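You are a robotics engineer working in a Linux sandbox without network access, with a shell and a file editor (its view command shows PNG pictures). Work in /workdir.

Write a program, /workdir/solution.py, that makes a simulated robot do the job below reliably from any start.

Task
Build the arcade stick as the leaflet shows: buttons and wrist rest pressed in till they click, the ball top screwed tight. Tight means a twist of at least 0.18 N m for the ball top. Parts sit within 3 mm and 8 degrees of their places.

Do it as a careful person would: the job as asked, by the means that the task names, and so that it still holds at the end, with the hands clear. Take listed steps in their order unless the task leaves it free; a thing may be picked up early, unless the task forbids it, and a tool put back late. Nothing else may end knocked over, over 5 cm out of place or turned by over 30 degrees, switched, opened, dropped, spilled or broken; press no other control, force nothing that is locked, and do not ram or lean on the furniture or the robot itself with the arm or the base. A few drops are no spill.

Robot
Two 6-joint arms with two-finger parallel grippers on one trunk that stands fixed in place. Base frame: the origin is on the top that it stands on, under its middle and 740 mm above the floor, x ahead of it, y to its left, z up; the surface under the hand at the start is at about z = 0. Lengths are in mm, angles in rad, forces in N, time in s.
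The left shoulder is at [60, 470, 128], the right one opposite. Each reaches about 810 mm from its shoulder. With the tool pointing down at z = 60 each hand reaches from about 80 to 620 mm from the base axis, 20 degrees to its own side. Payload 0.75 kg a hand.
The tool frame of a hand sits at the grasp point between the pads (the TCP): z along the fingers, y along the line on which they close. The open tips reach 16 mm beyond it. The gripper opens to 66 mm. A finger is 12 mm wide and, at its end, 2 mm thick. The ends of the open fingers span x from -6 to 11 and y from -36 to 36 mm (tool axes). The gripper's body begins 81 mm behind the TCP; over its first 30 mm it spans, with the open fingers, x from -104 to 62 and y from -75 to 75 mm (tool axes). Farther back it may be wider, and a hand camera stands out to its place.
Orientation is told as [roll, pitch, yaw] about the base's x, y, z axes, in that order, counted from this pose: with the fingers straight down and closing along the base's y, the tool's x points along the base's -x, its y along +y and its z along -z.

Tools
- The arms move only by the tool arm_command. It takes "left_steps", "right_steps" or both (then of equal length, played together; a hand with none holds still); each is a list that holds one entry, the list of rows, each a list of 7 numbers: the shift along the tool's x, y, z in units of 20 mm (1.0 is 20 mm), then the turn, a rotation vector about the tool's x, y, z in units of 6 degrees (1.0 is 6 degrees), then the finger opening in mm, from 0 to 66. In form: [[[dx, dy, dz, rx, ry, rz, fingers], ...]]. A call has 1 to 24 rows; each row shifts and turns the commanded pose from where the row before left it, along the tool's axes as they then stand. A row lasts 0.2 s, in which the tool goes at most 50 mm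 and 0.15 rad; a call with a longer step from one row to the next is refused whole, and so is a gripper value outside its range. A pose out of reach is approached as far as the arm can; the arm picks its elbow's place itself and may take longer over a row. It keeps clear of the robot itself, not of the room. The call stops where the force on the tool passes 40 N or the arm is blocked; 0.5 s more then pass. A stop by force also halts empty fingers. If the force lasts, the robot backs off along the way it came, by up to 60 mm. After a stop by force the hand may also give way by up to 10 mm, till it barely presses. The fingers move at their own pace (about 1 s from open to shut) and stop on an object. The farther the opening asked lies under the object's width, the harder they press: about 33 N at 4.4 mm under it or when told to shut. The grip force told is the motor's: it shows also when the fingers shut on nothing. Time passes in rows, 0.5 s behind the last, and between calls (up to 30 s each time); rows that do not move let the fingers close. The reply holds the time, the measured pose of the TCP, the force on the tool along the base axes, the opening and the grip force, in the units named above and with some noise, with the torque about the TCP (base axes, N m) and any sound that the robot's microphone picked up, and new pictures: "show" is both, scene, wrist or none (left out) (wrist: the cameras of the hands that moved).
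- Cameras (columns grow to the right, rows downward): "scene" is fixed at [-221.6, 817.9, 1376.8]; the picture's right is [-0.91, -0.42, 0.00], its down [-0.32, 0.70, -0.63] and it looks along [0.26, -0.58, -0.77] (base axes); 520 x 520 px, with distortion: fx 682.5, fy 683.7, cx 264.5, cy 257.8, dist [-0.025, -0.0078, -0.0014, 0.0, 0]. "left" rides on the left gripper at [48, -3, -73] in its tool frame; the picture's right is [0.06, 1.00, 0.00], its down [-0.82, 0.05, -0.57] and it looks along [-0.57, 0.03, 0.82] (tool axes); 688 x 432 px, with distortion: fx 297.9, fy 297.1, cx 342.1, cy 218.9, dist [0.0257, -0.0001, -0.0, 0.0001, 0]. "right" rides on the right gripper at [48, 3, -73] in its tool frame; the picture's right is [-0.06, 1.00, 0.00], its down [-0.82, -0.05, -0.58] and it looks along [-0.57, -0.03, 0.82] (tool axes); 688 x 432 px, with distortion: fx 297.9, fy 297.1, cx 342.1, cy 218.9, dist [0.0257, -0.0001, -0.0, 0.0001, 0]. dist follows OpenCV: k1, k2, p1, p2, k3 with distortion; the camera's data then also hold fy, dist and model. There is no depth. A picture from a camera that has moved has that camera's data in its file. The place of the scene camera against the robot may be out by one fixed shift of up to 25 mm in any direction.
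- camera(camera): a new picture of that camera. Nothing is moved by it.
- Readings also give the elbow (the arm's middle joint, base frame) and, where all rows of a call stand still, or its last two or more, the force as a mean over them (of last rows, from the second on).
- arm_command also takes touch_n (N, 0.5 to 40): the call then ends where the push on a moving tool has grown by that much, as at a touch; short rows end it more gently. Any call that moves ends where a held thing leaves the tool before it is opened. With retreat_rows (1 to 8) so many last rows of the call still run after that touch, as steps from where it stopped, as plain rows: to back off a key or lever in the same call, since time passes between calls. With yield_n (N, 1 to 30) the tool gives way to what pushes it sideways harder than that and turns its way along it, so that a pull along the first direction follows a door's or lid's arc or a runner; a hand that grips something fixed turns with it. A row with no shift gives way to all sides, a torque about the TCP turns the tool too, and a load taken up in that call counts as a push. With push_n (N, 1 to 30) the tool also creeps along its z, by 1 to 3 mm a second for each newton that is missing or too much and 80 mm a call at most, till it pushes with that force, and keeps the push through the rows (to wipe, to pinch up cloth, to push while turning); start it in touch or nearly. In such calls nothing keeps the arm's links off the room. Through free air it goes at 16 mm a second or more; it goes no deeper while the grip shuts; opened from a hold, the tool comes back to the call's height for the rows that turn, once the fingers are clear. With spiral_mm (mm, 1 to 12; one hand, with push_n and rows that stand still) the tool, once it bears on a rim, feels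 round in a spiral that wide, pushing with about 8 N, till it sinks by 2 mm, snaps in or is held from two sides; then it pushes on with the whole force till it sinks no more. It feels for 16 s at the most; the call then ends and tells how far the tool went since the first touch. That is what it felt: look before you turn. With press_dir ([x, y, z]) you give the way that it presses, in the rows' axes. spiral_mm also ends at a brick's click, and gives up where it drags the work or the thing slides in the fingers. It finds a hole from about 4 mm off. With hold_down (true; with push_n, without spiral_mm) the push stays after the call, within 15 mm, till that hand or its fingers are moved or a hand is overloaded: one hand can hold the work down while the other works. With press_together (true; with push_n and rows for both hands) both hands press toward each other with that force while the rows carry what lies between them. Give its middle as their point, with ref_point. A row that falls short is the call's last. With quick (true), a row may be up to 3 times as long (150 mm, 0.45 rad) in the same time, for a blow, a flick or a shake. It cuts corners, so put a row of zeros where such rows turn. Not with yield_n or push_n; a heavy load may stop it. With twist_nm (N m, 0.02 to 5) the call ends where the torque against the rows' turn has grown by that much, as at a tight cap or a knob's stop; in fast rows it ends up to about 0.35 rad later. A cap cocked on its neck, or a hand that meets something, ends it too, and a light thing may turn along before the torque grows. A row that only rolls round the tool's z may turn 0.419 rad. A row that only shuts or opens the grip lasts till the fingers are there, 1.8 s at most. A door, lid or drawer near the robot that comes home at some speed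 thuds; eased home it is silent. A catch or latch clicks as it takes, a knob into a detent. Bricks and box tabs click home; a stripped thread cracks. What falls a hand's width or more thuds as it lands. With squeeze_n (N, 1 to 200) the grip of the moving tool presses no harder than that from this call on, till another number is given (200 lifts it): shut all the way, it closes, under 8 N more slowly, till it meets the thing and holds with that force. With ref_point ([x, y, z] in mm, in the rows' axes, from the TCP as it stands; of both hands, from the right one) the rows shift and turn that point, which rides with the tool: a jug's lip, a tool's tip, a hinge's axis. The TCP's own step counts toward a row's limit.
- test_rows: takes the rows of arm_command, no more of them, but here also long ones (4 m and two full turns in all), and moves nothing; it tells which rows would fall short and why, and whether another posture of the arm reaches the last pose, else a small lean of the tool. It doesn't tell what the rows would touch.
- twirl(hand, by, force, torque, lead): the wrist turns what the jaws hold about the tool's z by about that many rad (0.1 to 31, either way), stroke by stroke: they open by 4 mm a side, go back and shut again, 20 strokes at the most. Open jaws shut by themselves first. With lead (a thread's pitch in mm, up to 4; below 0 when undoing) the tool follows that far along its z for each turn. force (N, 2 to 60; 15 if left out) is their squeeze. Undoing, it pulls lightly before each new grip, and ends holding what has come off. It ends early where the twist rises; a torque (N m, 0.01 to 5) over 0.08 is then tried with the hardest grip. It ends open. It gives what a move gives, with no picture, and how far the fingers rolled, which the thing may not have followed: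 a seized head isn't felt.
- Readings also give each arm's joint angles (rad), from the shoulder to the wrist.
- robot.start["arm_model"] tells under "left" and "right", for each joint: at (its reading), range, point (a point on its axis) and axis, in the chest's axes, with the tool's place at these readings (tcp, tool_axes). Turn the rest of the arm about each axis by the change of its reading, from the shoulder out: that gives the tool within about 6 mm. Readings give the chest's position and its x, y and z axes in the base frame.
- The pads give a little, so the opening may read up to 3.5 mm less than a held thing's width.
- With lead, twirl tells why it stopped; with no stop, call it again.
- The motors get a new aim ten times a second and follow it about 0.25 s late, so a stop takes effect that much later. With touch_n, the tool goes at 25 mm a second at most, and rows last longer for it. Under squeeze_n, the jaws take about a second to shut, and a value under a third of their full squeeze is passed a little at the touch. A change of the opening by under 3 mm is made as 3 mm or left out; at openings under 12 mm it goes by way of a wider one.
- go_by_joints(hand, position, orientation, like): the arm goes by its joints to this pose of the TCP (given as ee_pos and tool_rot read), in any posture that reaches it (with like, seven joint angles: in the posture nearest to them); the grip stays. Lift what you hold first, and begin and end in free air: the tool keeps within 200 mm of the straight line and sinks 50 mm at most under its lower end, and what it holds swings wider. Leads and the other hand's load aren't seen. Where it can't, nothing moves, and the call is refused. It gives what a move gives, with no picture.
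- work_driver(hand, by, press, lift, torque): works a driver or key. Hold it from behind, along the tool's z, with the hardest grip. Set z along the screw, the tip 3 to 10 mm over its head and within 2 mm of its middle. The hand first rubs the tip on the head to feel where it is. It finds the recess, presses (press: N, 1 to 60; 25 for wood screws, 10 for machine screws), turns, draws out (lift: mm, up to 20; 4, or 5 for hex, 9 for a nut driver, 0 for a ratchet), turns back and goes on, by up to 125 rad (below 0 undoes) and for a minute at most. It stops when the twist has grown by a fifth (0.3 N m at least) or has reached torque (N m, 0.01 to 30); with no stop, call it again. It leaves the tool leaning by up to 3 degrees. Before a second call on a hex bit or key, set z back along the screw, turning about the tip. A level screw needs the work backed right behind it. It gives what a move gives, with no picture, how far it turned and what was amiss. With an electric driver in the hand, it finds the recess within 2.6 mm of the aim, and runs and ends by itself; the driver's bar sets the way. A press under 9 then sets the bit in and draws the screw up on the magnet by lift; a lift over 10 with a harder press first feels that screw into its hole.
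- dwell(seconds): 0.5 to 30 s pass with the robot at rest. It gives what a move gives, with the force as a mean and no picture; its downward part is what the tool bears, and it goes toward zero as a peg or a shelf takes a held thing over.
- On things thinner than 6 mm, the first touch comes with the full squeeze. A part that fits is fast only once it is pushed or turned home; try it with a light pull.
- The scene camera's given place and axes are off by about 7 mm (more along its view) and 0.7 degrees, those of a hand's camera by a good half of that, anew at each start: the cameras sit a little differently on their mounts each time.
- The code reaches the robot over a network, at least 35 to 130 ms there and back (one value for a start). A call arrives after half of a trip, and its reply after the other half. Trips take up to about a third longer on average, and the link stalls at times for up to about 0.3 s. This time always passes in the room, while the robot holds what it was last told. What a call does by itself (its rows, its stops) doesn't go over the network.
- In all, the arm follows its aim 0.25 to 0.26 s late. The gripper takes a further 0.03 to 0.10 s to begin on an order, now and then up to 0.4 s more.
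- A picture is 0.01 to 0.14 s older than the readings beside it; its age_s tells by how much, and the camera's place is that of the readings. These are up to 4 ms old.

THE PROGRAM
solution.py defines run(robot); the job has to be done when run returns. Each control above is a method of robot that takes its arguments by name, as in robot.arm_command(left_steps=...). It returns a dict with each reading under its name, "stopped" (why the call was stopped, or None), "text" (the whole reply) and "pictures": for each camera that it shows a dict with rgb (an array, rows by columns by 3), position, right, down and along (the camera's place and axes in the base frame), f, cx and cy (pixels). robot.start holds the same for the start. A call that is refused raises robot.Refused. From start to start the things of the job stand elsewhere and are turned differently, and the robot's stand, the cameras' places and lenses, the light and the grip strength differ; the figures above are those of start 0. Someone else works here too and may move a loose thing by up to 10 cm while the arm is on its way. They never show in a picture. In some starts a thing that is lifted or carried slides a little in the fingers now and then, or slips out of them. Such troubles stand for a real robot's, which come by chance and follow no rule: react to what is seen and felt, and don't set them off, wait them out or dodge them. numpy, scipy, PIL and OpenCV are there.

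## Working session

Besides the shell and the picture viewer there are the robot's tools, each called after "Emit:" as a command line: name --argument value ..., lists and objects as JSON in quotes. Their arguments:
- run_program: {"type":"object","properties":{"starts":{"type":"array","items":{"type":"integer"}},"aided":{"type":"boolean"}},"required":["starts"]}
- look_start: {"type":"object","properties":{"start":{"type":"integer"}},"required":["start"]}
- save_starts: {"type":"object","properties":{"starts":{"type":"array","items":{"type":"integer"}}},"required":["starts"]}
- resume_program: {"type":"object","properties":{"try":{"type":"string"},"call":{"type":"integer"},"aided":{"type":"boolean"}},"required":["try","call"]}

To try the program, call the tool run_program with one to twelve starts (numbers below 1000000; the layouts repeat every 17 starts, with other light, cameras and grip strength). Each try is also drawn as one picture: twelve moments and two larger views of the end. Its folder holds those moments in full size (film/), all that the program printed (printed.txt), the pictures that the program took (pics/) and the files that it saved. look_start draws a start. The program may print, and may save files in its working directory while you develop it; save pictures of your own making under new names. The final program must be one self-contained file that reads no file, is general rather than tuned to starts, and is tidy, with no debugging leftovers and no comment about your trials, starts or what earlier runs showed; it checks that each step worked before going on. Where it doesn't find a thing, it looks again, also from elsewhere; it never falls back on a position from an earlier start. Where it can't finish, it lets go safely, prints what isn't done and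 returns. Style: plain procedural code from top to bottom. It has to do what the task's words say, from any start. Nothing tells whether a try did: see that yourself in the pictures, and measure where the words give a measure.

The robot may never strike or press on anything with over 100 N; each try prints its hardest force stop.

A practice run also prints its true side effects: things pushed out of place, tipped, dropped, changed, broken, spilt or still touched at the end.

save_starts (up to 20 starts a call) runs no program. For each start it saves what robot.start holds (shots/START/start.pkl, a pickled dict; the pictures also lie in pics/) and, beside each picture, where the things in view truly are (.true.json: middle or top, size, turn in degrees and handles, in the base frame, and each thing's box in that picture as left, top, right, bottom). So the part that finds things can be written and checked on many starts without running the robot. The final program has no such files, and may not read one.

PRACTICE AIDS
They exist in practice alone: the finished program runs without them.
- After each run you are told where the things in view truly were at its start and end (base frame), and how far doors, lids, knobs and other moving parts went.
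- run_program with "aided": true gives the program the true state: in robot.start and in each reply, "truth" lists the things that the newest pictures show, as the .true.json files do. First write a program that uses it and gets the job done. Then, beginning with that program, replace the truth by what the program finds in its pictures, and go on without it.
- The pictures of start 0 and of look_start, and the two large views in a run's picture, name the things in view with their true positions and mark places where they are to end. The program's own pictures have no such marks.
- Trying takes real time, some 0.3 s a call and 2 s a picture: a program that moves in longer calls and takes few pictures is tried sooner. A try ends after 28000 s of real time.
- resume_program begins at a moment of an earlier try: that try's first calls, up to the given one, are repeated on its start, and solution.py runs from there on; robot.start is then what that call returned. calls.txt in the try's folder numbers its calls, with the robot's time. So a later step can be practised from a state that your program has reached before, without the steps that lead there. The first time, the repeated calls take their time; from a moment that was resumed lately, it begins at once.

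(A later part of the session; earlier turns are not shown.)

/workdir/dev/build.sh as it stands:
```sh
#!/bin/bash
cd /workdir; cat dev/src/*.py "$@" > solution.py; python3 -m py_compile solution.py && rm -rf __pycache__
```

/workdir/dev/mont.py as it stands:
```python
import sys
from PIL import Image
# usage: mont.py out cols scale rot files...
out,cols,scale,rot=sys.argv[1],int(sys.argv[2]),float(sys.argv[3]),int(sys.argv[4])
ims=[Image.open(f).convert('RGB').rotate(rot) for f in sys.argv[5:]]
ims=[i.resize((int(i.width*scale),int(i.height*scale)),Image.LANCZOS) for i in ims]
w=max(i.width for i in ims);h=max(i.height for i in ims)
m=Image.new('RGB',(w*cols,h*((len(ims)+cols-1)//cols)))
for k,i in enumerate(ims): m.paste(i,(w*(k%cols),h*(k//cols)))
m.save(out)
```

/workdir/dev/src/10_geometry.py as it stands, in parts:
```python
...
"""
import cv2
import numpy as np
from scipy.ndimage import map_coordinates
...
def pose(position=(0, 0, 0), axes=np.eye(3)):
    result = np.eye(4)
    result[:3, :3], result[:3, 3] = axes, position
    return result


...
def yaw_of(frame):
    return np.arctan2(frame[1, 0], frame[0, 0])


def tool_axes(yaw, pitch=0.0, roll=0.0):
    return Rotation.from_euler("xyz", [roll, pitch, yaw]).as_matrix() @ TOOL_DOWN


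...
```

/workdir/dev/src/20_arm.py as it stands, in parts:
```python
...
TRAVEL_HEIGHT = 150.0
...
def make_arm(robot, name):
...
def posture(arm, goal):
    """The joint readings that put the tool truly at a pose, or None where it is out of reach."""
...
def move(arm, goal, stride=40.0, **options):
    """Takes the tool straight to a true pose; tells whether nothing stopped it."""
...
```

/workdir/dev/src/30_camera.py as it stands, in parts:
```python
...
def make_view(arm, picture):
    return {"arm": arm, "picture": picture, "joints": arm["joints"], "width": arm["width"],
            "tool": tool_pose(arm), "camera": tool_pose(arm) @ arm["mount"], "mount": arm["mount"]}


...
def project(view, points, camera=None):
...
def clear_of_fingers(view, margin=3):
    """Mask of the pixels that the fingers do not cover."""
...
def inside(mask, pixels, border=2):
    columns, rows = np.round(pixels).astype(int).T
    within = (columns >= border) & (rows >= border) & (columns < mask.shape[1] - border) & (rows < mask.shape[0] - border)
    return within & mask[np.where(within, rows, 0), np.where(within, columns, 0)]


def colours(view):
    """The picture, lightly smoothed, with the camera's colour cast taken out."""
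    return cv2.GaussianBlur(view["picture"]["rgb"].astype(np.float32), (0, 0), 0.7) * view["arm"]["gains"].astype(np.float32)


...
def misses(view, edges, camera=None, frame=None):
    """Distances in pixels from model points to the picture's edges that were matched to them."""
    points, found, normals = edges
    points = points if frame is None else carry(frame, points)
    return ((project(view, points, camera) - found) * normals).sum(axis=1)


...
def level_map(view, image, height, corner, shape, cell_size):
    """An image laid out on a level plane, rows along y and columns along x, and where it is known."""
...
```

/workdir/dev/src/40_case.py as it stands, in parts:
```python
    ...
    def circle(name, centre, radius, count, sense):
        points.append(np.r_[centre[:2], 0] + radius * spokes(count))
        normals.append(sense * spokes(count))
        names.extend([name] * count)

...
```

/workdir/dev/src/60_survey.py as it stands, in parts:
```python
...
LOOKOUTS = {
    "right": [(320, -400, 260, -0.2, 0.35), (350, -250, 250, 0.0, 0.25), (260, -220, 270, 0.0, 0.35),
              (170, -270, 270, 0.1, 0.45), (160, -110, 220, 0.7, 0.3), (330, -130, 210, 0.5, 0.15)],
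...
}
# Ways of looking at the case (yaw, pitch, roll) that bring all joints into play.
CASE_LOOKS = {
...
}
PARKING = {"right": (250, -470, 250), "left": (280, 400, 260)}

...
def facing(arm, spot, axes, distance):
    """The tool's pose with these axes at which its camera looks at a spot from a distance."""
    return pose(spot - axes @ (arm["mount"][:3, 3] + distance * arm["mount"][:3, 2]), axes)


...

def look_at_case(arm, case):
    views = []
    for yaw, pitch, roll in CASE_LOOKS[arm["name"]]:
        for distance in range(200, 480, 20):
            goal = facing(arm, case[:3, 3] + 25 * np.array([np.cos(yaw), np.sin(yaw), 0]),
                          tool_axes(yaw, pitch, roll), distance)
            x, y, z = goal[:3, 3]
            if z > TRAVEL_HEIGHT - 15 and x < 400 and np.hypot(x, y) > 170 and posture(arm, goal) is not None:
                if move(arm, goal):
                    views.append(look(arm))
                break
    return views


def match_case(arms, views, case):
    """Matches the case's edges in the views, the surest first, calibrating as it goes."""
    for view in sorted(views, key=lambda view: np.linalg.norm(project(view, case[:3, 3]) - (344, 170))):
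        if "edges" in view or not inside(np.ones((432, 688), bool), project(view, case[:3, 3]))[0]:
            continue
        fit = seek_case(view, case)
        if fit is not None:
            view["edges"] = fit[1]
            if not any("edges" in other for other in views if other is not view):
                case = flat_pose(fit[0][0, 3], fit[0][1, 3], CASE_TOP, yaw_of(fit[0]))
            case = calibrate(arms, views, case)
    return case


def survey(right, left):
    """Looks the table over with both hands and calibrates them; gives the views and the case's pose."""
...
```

View /tmp/m.png

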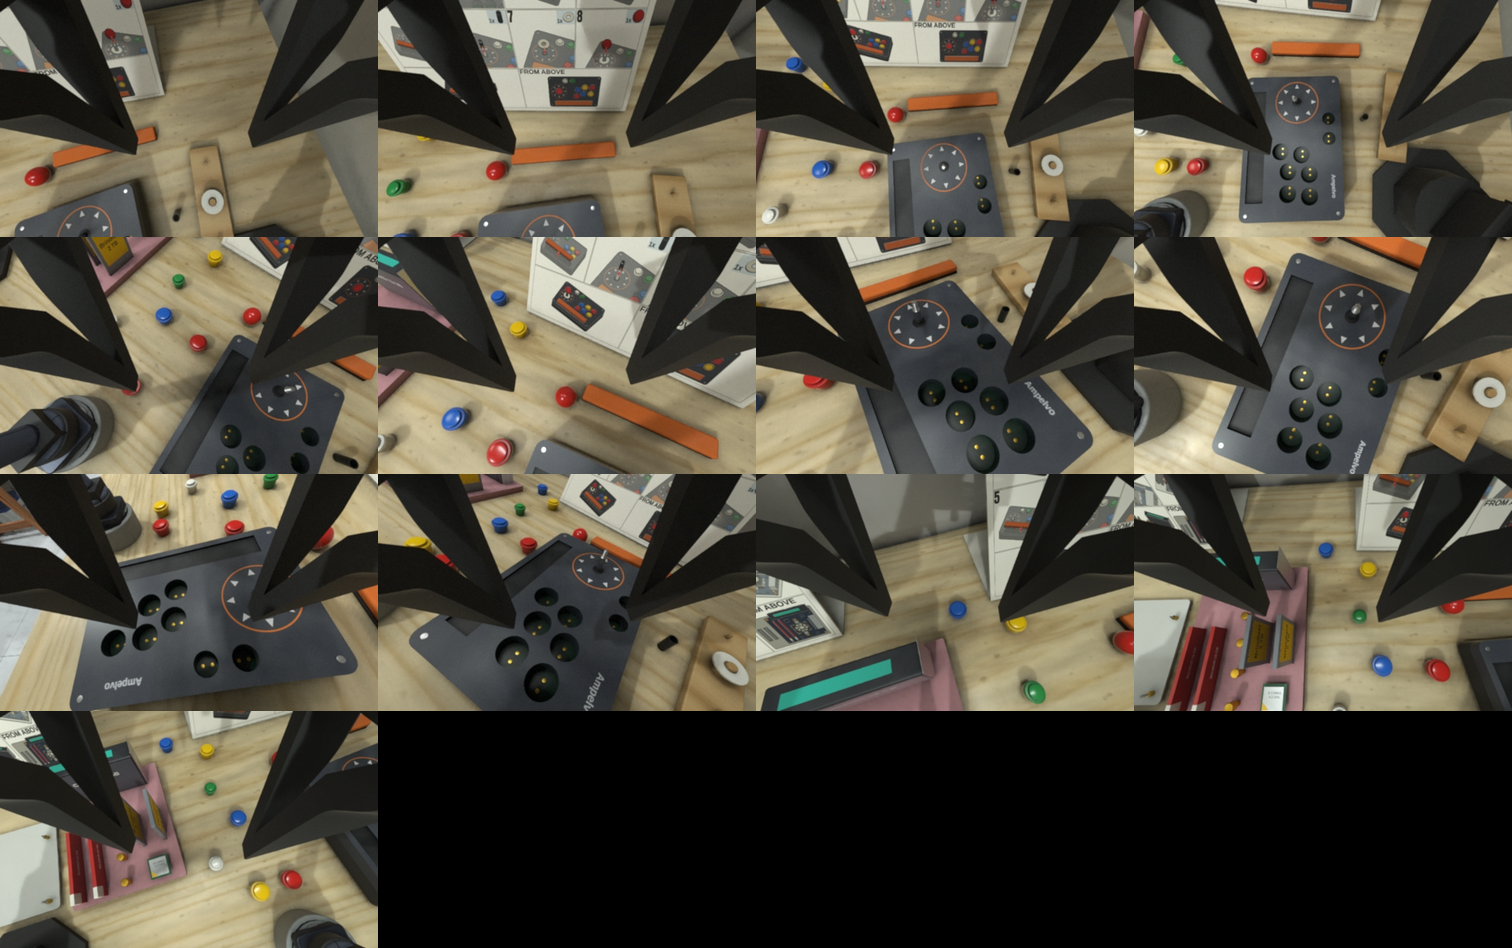

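```bash
cd /workdir && python3 - <<'E'
import re
s=open('dev/src/60_survey.py').read()
a=s.index('# Ways of looking at the case'); b=s.index('PARKING =')
s=s[:a]+s[b:]
a=s.index('def look_at_case'); b=s.index('def match_case')
s=s[:a]+'''def look_at_case(arm, case, count=4):
    """Looks at the case from postures that differ as much as they can."""
    options, taken, views = [], [arm["joints"]], []
    for yaw, pitch, roll, distance in product(np.arange(-2.2, 1.9, 0.4), (-0.45, -0.2, 0.1, 0.4), (-0.2, 0.2), (230, 290, 360)):
        goal = facing(arm, case[:3, 3] + 25 * np.array([np.cos(yaw), np.sin(yaw), 0]), tool_axes(yaw, pitch, roll), distance)
        x, y, z = goal[:3, 3]
        if z > TRAVEL_HEIGHT - 15 and 100 < x < 400 and np.hypot(x, y) > 170:
            joints = posture(arm, goal)
            if joints is not None and abs(joints[5]) < 2.0 and joints[2] < 2.3:
                options.append((goal, joints))
    while options and len(views) < count:
        goal, joints = max(options, key=lambda option: min(np.linalg.norm((option[1] - other) * (2, 2, 2, 2, 2, 1)) for other in taken))
        taken.append(joints)
        move(arm, goal)
        views.append(look(arm))
    return views


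'''+s[b:]
open('dev/src/60_survey.py','w').write(s)
s=open('dev/src/10_geometry.py').read()
s=s.replace('import cv2\n','from itertools import product\n\nimport cv2\n',1)
open('dev/src/10_geometry.py','w').write(s)
E
cat > dev/h_rec.py <<'E'


# ---- dev recorder
import pickle,time,traceback,os
np.set_printoptions(precision=1,suppress=True,linewidth=200)
REC=[]; STATE={}
_look=look
def look(arm):
    reply = arm["robot"].camera(camera=arm["name"])
    v=make_view(arm, reply["pictures"][arm["name"]])
    v['truth']=reply.get('truth'); v['n']=len(REC); v['file']=reply.get('taken')
    v['offsets']=arm['offsets'].copy(); v['by']=traceback.extract_stack()[-2].name
    REC.append(v); return v
def strip_arm(a): return {k:v for k,v in a.items() if k not in('robot','reply')}
def dump(robot,**more):
    A={}
    for v in REC: A.setdefault(v['arm']['name'],strip_arm(v['arm']))
    pickle.dump(dict(start=robot.start,views=[dict(v,arm=A[v['arm']['name']]) for v in REC],arms=A,**more),open('log.pkl','wb'))
E
cat > dev/h_survey.py <<'E'
def run(robot):
    right,left=make_arm(robot,'right'),make_arm(robot,'left')
    t=time.process_time(); case=None
    try:
        views,case=survey(right,left)
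        print('case',case[:2,3],round(np.degrees(yaw_of(case)),1),'cpu',round(time.process_time()-t),[(len(v['edges'][0]),round(float(np.sqrt(np.mean(misses(v,v['edges'],frame=case)**2))),1)) if 'edges' in v else 0 for v in views])
    finally:
        dump(robot,case=case)
E
cat > dev/lib.py <<'E'
import glob,pickle,json,sys,os,time
exec(''.join(open(f).read() for f in sorted(glob.glob('/workdir/dev/src/*.py'))))
np.set_printoptions(precision=1,suppress=True,linewidth=200)
def load(run):
    return pickle.load(open(glob.glob(f'/workdir/runs/{run}')[0]+'/log.pkl','rb'))
def save(name,img): cv2.imwrite(name,cv2.cvtColor(np.clip(img,0,255).astype(np.uint8),cv2.COLOR_RGB2BGR))
def truth_of(n):
    s=pickle.load(open(f'/workdir/shots/{n%17}/start.pkl','rb')); return s
E
dev/build.sh dev/h_rec.py dev/h_survey.py; ls shots/0 shots/0/pics; python3 -c "
import json;d=json.load(open('shots/0/pics/000_scene.true.json'));print(type(d));print(json.dumps(d)[:1500])"
```

```text
shots/0:
pics
start.pkl

shots/0/pics:
000_left.json
000_left.png
000_left.true.json
000_right.json
000_right.png
000_right.true.json
000_scene.json
000_scene.png
000_scene.true.json
<class 'dict'>
{"time_s": 0.0, "things": [{"name": "arcade stick case", "centre": [154.0, -208.0, 44.0], "size": [260.0, 180.0, 87.0], "yaw": -175.0, "tilt": 0, "foot_top_z": [0.0, 87.0], "box": [241, 214, 360, 303]}, {"name": "lever sleeve", "centre": [217.0, -345.0, 13.0], "size": [13.0, 13.0, 27.0], "yaw": -124.0, "tilt": 0, "foot_top_z": [0.0, 27.0], "box": [297, 211, 302, 221]}, {"name": "dust disc", "centre": [227.0, -411.0, 28.0], "size": [38.0, 38.0, 2.0], "yaw": -95.0, "tilt": 0, "foot_top_z": [27.0, 29.0], "box": [298, 190, 313, 201]}, {"name": "arcade button", "centre": [237.0, 27.0, 12.0], "size": [33.0, 33.0, 24.0],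 "yaw": -152.0, "tilt": 0, "foot_top_z": [0.0, 25.0], "box": [223, 311, 237, 326]}, {"name": "arcade button", "centre": [96.0, 42.0, 12.0], "size": [33.0, 33.0, 24.0], "yaw": 152.0, "tilt": 0, "foot_top_z": [0.0, 25.0], "box": [275, 337, 289, 352]}, {"name": "arcade button", "centre": [99.0, -18.0, 12.0], "size": [33.0, 33.0, 24.0], "yaw": 147.0, "tilt": 0, "foot_top_z": [0.0, 25.0], "box": [284, 317, 298, 332]}, {"name": "arcade button", "centre": [232.0, -61.0, 12.0], "size": [33.0, 33.0, 24.0], "yaw": 74.0, "tilt": 0, "foot_top_z": [0.0, 25.0], "box": [241, 285, 255, 299]}, {"name": "arcade button", "centre": [471.0, 121.0, 12.0], "size": [33.0, 33.0, 24.0], "yaw": 149.0, "tilt": 0, "foot_top_z": [0.0, 25.0], "box": [118, 306, 132, 321]}, {"name": "arcade button", "centre": [419.0, 34.0, 12.0], "size": [33.0, 33.0, 24.0], "yaw": 85.0, "tilt": 0, "foot_top_z": [0.0
```

Emit:
run_program --starts '[0,4]' --aided true

```text
start 0: the program ran to its end; ended at 57 s after 39 calls; force stops 0; side effects: none; picture: runs/011_start0/film.png
truly, at the start (base frame, mm): arcade stick case middle [154.0, -208.0, 44.0], turned -175.0 degrees; lever sleeve middle [217.0, -345.0, 13.0], turned -124.0 degrees; dust disc middle [227.0, -411.0, 28.0], turned -95.0 degrees; arcade button middle [237.0, 27.0, 12.0], turned -152.0 degrees; arcade button middle [96.0, 42.0, 12.0], turned 152.0 degrees; arcade button middle [99.0, -18.0, 12.0], turned 147.0 degrees; arcade button middle [232.0, -61.0, 12.0], turned 74.0 degrees; arcade button middle [471.0, 121.0, 12.0], turned 149.0 degrees; arcade button middle [419.0, 34.0, 12.0], turned 85.0 degrees; menu button middle [164.0, 101.0, 12.0], turned 168.0 degrees; menu button middle [321.0, 58.0, 12.0],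 turned 38.0 degrees; wrist rest middle [369.0, -233.0, 8.0], turned -88.0 degrees; ball top middle [341.0, -110.0, 16.0], turned 38.0 degrees; solid state drive middle [275.0, 182.0, 54.0], turned -90.0 degrees; solid state drive middle [275.0, 225.0, 54.0], turned -90.0 degrees; twin-fan graphics card middle [396.0, 267.0, 62.0], turned -90.0 degrees
truly, at the end (base frame, mm): arcade stick case middle [154.0, -208.0, 44.0], turned -175.0 degrees; lever sleeve middle [217.0, -345.0, 13.0], turned -124.0 degrees; dust disc middle [227.0, -411.0, 28.0], turned -95.0 degrees; arcade button middle [237.0, 27.0, 12.0], turned -152.0 degrees; arcade button middle [96.0, 42.0, 12.0], turned 152.0 degrees; arcade button middle [99.0, -18.0, 12.0], turned 147.0 degrees; arcade button middle [232.0, -61.0, 12.0], turned 74.0 degrees; arcade button middle [471.0, 121.0, 12.0], turned 149.0 degrees; arcade button middle [419.0, 34.0, 12.0], turned 85.0 degrees; menu button middle [164.0, 101.0, 12.0], turned 168.0 degrees; menu button middle [321.0, 58.0, 12.0], turned 38.0 degrees; wrist rest middle [369.0, -233.0, 8.0], turned -88.0 degrees; ball top middle [341.0, -110.0, 16.0], turned 38.0 degrees; memory bar middle [235.0, 355.0, 31.0], turned -90.0 degrees; memory bar middle [235.0, 315.0, 31.0], turned -90.0 degrees; peg holder middle [227.0, -411.0, 17.0], turned -95.0 degrees
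case [ 155.9 -207.5] -174.7 cpu 7 [0, 0, (301, 0.5), (388, 0.4), (300, 0.3), 0, 0, (396, 0.4), (329, 0.5), (438, 0.4), 0, 0, 0, (287, 0.3), (304, 0.4), (310, 0.4), 0]

start 4: the program ran to its end; ended at 55 s after 39 calls; force stops 0; side effects: none; picture: runs/011_start4/film.png
truly, at the start (base frame, mm): arcade stick case middle [317.0, -266.0, 44.0], turned -92.0 degrees; lever sleeve middle [196.0, -401.0, 13.0], turned 48.0 degrees; dust disc middle [388.0, -479.0, 28.0], turned -72.0 degrees; arcade button middle [333.0, 55.0, 12.0], turned -52.0 degrees; arcade button middle [341.0, -94.0, 12.0], turned -123.0 degrees; arcade button middle [452.0, 60.0, 12.0], turned 76.0 degrees; arcade button middle [450.0, -37.0, 12.0], turned -78.0 degrees; arcade button middle [204.0, 5.0, 12.0], turned -142.0 degrees; arcade button middle [138.0, -319.0, 12.0], turned 33.0 degrees; menu button middle [21.0, -84.0, 12.0], turned 65.0 degrees; menu button middle [264.0, -10.0, 12.0], turned 109.0 degrees; wrist rest middle [471.0, -201.0, 8.0], turned -93.0 degrees; ball top middle [163.0, -250.0, 16.0], turned -135.0 degrees; open computer frame middle [320.0, 495.0, 17.0], turned -90.0 degrees; memory bar middle [285.0, 305.0, 31.0], turned -90.0 degrees; leaflet middle [639.0, 495.0, 133.0], turned -90.0 degrees
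truly, at the end (base frame, mm): arcade stick case middle [317.0, -266.0, 44.0], turned -92.0 degrees; lever sleeve middle [196.0, -401.0, 13.0], turned 48.0 degrees; dust disc middle [388.0, -479.0, 28.0], turned -72.0 degrees; arcade button middle [333.0, 55.0, 12.0], turned -52.0 degrees; arcade button middle [341.0, -94.0, 12.0], turned -123.0 degrees; arcade button middle [452.0, 60.0, 12.0], turned 76.0 degrees; arcade button middle [450.0, -37.0, 12.0], turned -78.0 degrees; arcade button middle [204.0, 5.0, 12.0], turned -142.0 degrees; arcade button middle [138.0, -319.0, 12.0], turned 33.0 degrees; menu button middle [21.0, -84.0, 12.0], turned 65.0 degrees; menu button middle [264.0, -10.0, 12.0], turned 109.0 degrees; wrist rest middle [471.0, -201.0, 8.0], turned -93.0 degrees; ball top middle [163.0, -250.0, 16.0], turned -135.0 degrees; memory bar middle [285.0, 305.0, 31.0], turned -90.0 degrees; memory bar middle [285.0, 265.0, 31.0], turned -90.0 degrees; peg holder middle [388.0, -479.0, 17.0], turned -72.0 degrees
case [ 315.8 -266.5] -92.2 cpu 8 [(349, 0.4), (429, 0.3), (461, 0.4), (456, 0.4), (165, 0.4), (277, 0.3), (389, 0.5), (332, 0.5), (466, 0.4), (446, 0.3), 0, 0, 0, (369, 0.4), (313, 0.4), (310, 0.4), (277, 0.5)]
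```

```bash
cd /workdir
python3 - <<'E'
import pickle,cv2,numpy as np
L=pickle.load(open('runs/005_start9/log.pkl','rb'))
ims=[]
for i in (13,15,17,18,24,25,26,27,28):
    r=L[i]; 
    for k,p in r['pictures'].items():
        if k!='scene':
            cv2.imwrite(f'/tmp/c{i:02d}.png',p['rgb'][::-1,::-1,::-1])
E
python3 dev/mont.py /tmp/m.png 3 0.8 0 /tmp/c??.png
```

```text
(no output)
```

View /tmp/m.png

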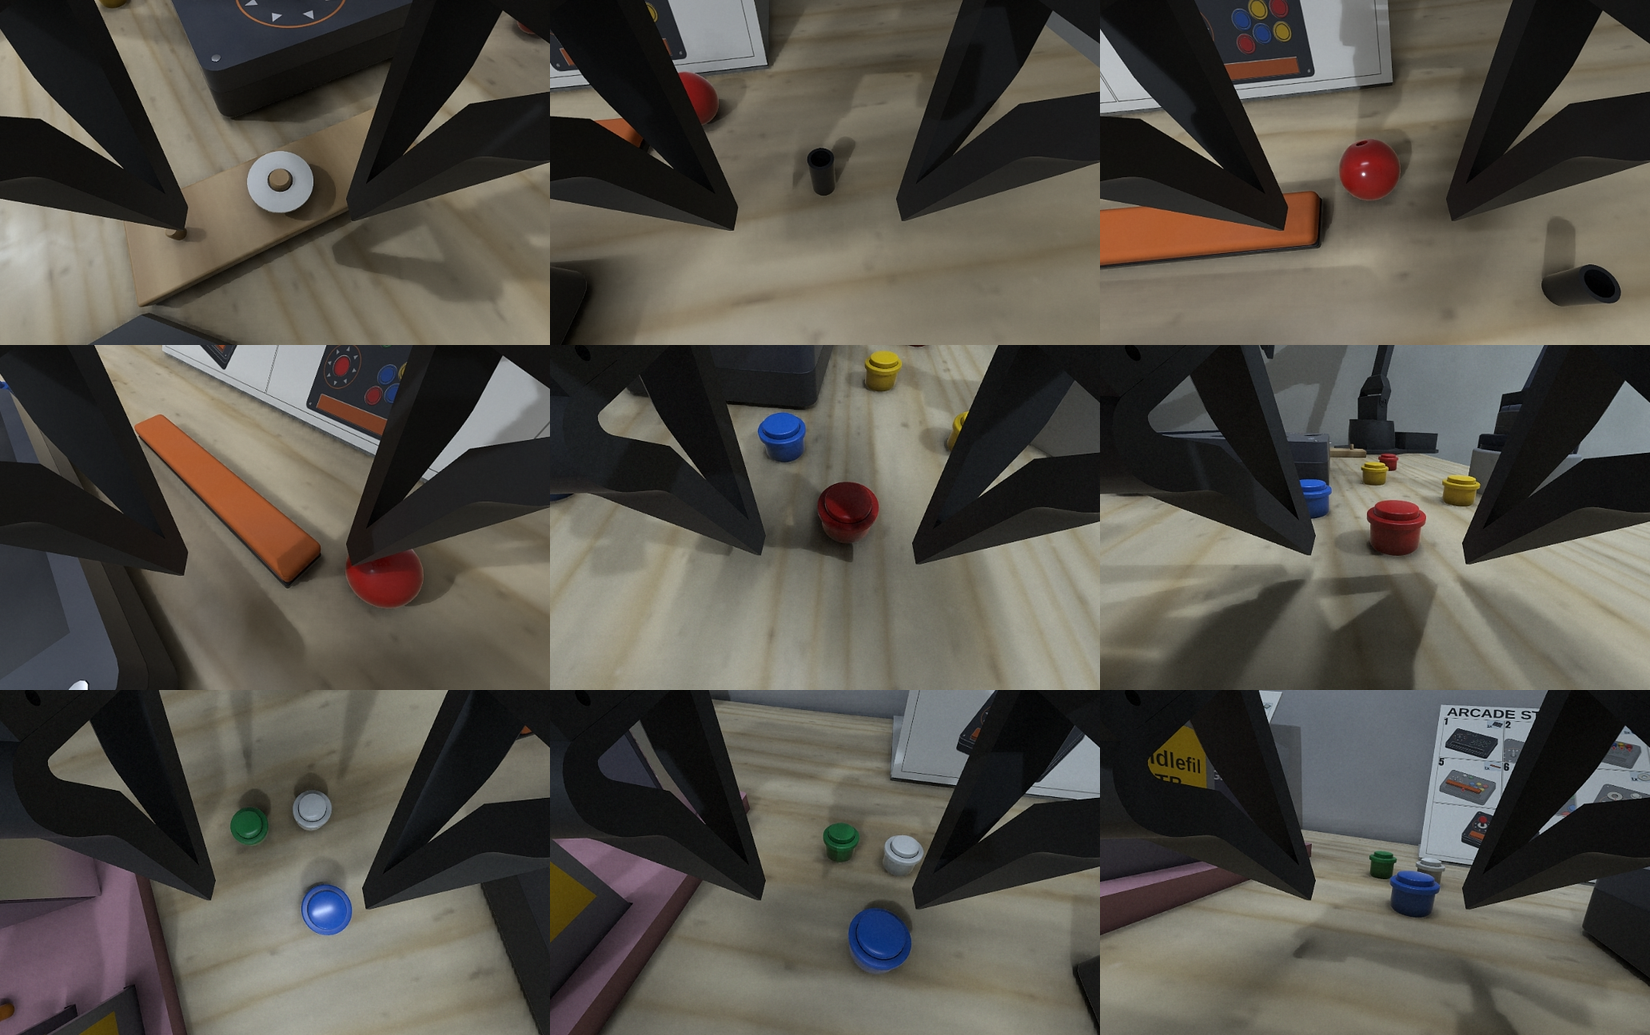

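```bash
cd /workdir && python3 - <<'E'
import cv2,numpy as np
a=cv2.imread('/tmp/c25.png')[180:280,320:420]; b=cv2.imread('/tmp/c28.png')[190:290,330:430]; c=cv2.imread('/tmp/c27.png')[150:250,335:485]
o=[cv2.resize(x,None,fx=5,fy=5,interpolation=cv2.INTER_CUBIC) for x in (a,b,c)]
cv2.imwrite('/tmp/m.png',np.clip(np.hstack(o)*1.4,0,255).astype(np.uint8))
E
```

```text
(no output)
```

View /tmp/m.png

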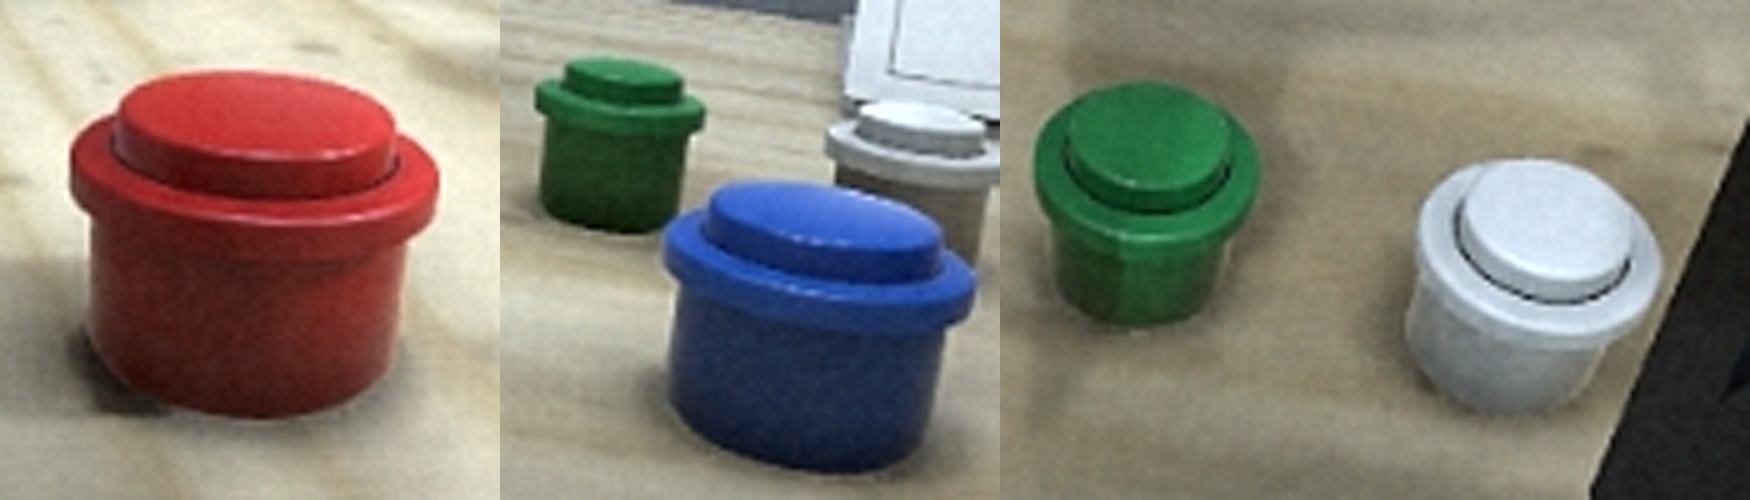

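```bash
cd /workdir && cat > /tmp/a.py <<'E'
exec(open('/workdir/dev/lib.py').read())
L=load('011_start4'); V=L['views']
ims=[]
for v in (V[3],V[11]):
    im=colours(v).copy(); m=clear_of_fingers(v,1).astype(np.uint8)
    c,_=cv2.findContours(m,cv2.RETR_LIST,cv2.CHAIN_APPROX_NONE); cv2.drawContours(im,c,-1,(0,255,0),1); ims.append(im)
shape=(460,370); corner=(-100,-620)
cnt=np.zeros(shape); acc=np.zeros((*shape,3)); w=np.zeros(shape)
for v in V:
    im,k=level_map(v,colours(v),0,corner,shape,2.0)
    ys,xs=np.mgrid[:shape[0],:shape[1]]*2.0
    d=np.sqrt((xs+corner[0]-v['camera'][0,3])**2+(ys+corner[1]-v['camera'][1,3])**2+v['camera'][2,3]**2)
    ww=k*(v['camera'][2,3]/d)**12; acc+=im*ww[...,None]; w+=ww
    if v['by']=='sweep':
        _,k=level_map(v,colours(v),20,corner,shape,2.0)
        cnt+=(cv2.erode(k.astype(np.uint8),np.ones((15,15),np.uint8))>0)&(d<480)
mos=acc/(w[...,None]+1e-9); cov=cv2.applyColorMap((np.minimum(cnt,4)*60).astype(np.uint8),cv2.COLORMAP_VIRIDIS)[...,::-1].astype(float)
for n in range(17):
    for t in json.load(open(f'/workdir/shots/{n}/pics/000_scene.true.json'))['things']:
        if any(k in t['name'] for k in('button','ball','sleeve','disc','rest')):
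            cv2.circle(cov,(int((t['centre'][0]-corner[0])/2),int((t['centre'][1]-corner[1])/2)),2,(255,0,0),-1)
f=lambda a:cv2.resize(np.ascontiguousarray(a.transpose(1,0,2)[::-1,::-1]),(688,553))
save('/tmp/m.png',np.vstack([np.hstack(ims),np.hstack([f(mos),f(cov)])]))
for a in L['arms'].values(): print(np.degrees(a['offsets']),(a['mount']-a['given_mount'])[:3,3],a['gains']*100,a['lead']*1000)
E
python3 /tmp/a.py
```

```text
[-0.2  0.4 -0.   0.2  0.6  1.9] [-5.1  3.4  3.3] [101.5 100.   93.9] [[ -2.  -23.  -14.9  -3.7  -0.7  -0.4]
 [  2.   -4.5  -0.2   4.8   1.8   5. ]]
[ 1.5  0.2  0.4 -3.3 -1.6 -0.4] [ 2.1 -1.  -1.7] [ 90.  100.  102.5] [[ -2.  -22.2 -12.   -1.6  -0.6   1.1]
 [  0.   -5.7   1.5   1.5   1.2   2.1]]
```

View /tmp/m.png

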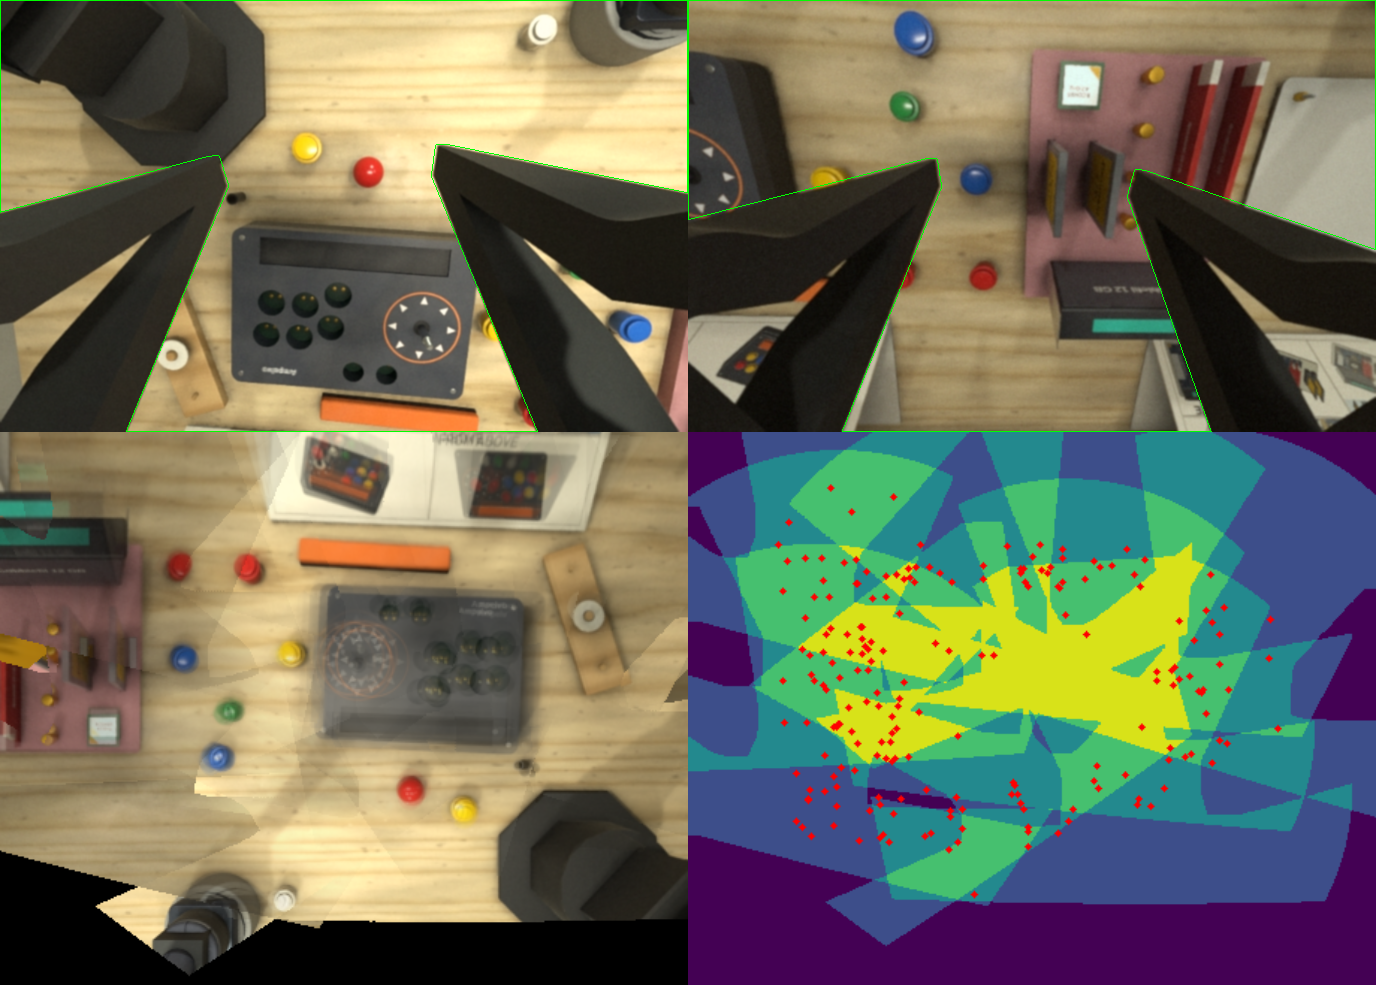

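```bash
cd /workdir && cat > /tmp/a.py <<'E'
exec(open('/workdir/dev/lib.py').read())
L=load('011_start4'); V=L['views']; A=L['arms']
xs,ys=np.meshgrid(np.arange(0,610,15.),np.arange(-560,230,15.)); P=np.c_[xs.ravel(),ys.ravel(),np.full(xs.size,15.)]
ok=(np.hypot(P[:,0],P[:,1])>70)&(np.hypot(P[:,0]-60,P[:,1]+470)>125)&~((P[:,0]>520)&(P[:,1]<-20)&(P[:,1]>-380))&(np.hypot(P[:,0],P[:,1])<660)
P=P[ok]
C=[]
for n,a in A.items():
    a['offsets']=np.zeros(6); a['mount']=a['given_mount']
    v0=dict([v for v in V if v['arm']['name']==n][0],mount=a['mount']); mask=clear_of_fingers(v0,24)
    for x,y,z,yaw,pitch in product((150,210,280,350,400),range(-460,260,70),(210,270),(-1.2,-0.6,0,0.6,1.2),(0.1,0.35,0.6)):
        if np.hypot(x,y)<170 or np.hypot(x-60,abs(y)-470)<200: continue
        if x>=350 and y<60 and pitch>0.4 or x>=400 and y<60: continue
        g=pose((x,y,z),tool_axes(yaw,pitch)); q=posture(a,g)
        if q is None or q[2]>2.3: continue
        cam=g@a['mount']; px=project(v0,P,cam); d=np.linalg.norm(P-cam[:3,3],axis=1)
        C.append((n,(x,y,z,yaw,pitch),inside(mask,px,22)*np.clip((cam[2,3]/d-0.55)/0.2,0,1)))
print(len(C))
M=np.array([c[2] for c in C]); f=lambda s:np.exp(-1.2*s).mean(axis=-1)
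sel=[]
for k in range(10):
    s=M[sel].sum(0); sel.append(int(np.argmin(f(s+M))))
for it in range(4):
    for k in range(10):
        s=M[sel].sum(0)-M[sel[k]]; sel[k]=int(np.argmin(f(s+M)))
s=M[sel].sum(0); print(np.percentile(s,[0,1,5,20,50]))
for k in sorted(sel): print(C[k][:2])
E
python3 /tmp/a.py
```

```text
873
[1.  1.  2.  2.9 3.8]
('right', (150, -250, 270, -0.6, 0.35))
('right', (210, -320, 270, 0.6, 0.35))
('right', (210, -250, 270, -1.2, 0.35))
('right', (210, -110, 270, 0, 0.35))
('right', (350, -180, 270, -1.2, 0.35))
('right', (350, -110, 270, -1.2, 0.35))
('left', (210, 30, 270, 0.6, 0.35))
('left', (210, 100, 270, 0, 0.6))
('left', (280, 170, 270, 0, 0.35))
('left', (280, 240, 270, -0.6, 0.35))
```

```bash
cd /workdir && python3 - <<'E'
s=open('dev/src/60_survey.py').read()
a=s.index('    "right": [(320'); b=s.index('}\nPARKING')
s=s[:a]+'''    "right": [(350, -180, 270, -1.2, 0.35), (350, -110, 270, -1.2, 0.35), (210, -250, 270, -1.2, 0.35),
              (150, -250, 270, -0.6, 0.35), (210, -110, 270, 0.0, 0.35), (210, -320, 270, 0.6, 0.35)],
    "left": [(280, 240, 270, -0.6, 0.35), (280, 170, 270, 0.0, 0.35), (210, 100, 270, 0.0, 0.6),
             (210, 30, 270, 0.6, 0.35)],
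'''+s[b:]
s=s.replace('def look_at_case(arm, case, count=4)','def look_at_case(arm, case, count=3)')
open('dev/src/60_survey.py','w').write(s)
E
dev/build.sh dev/h_rec.py dev/h_survey.py
```

```text
(no output)
```

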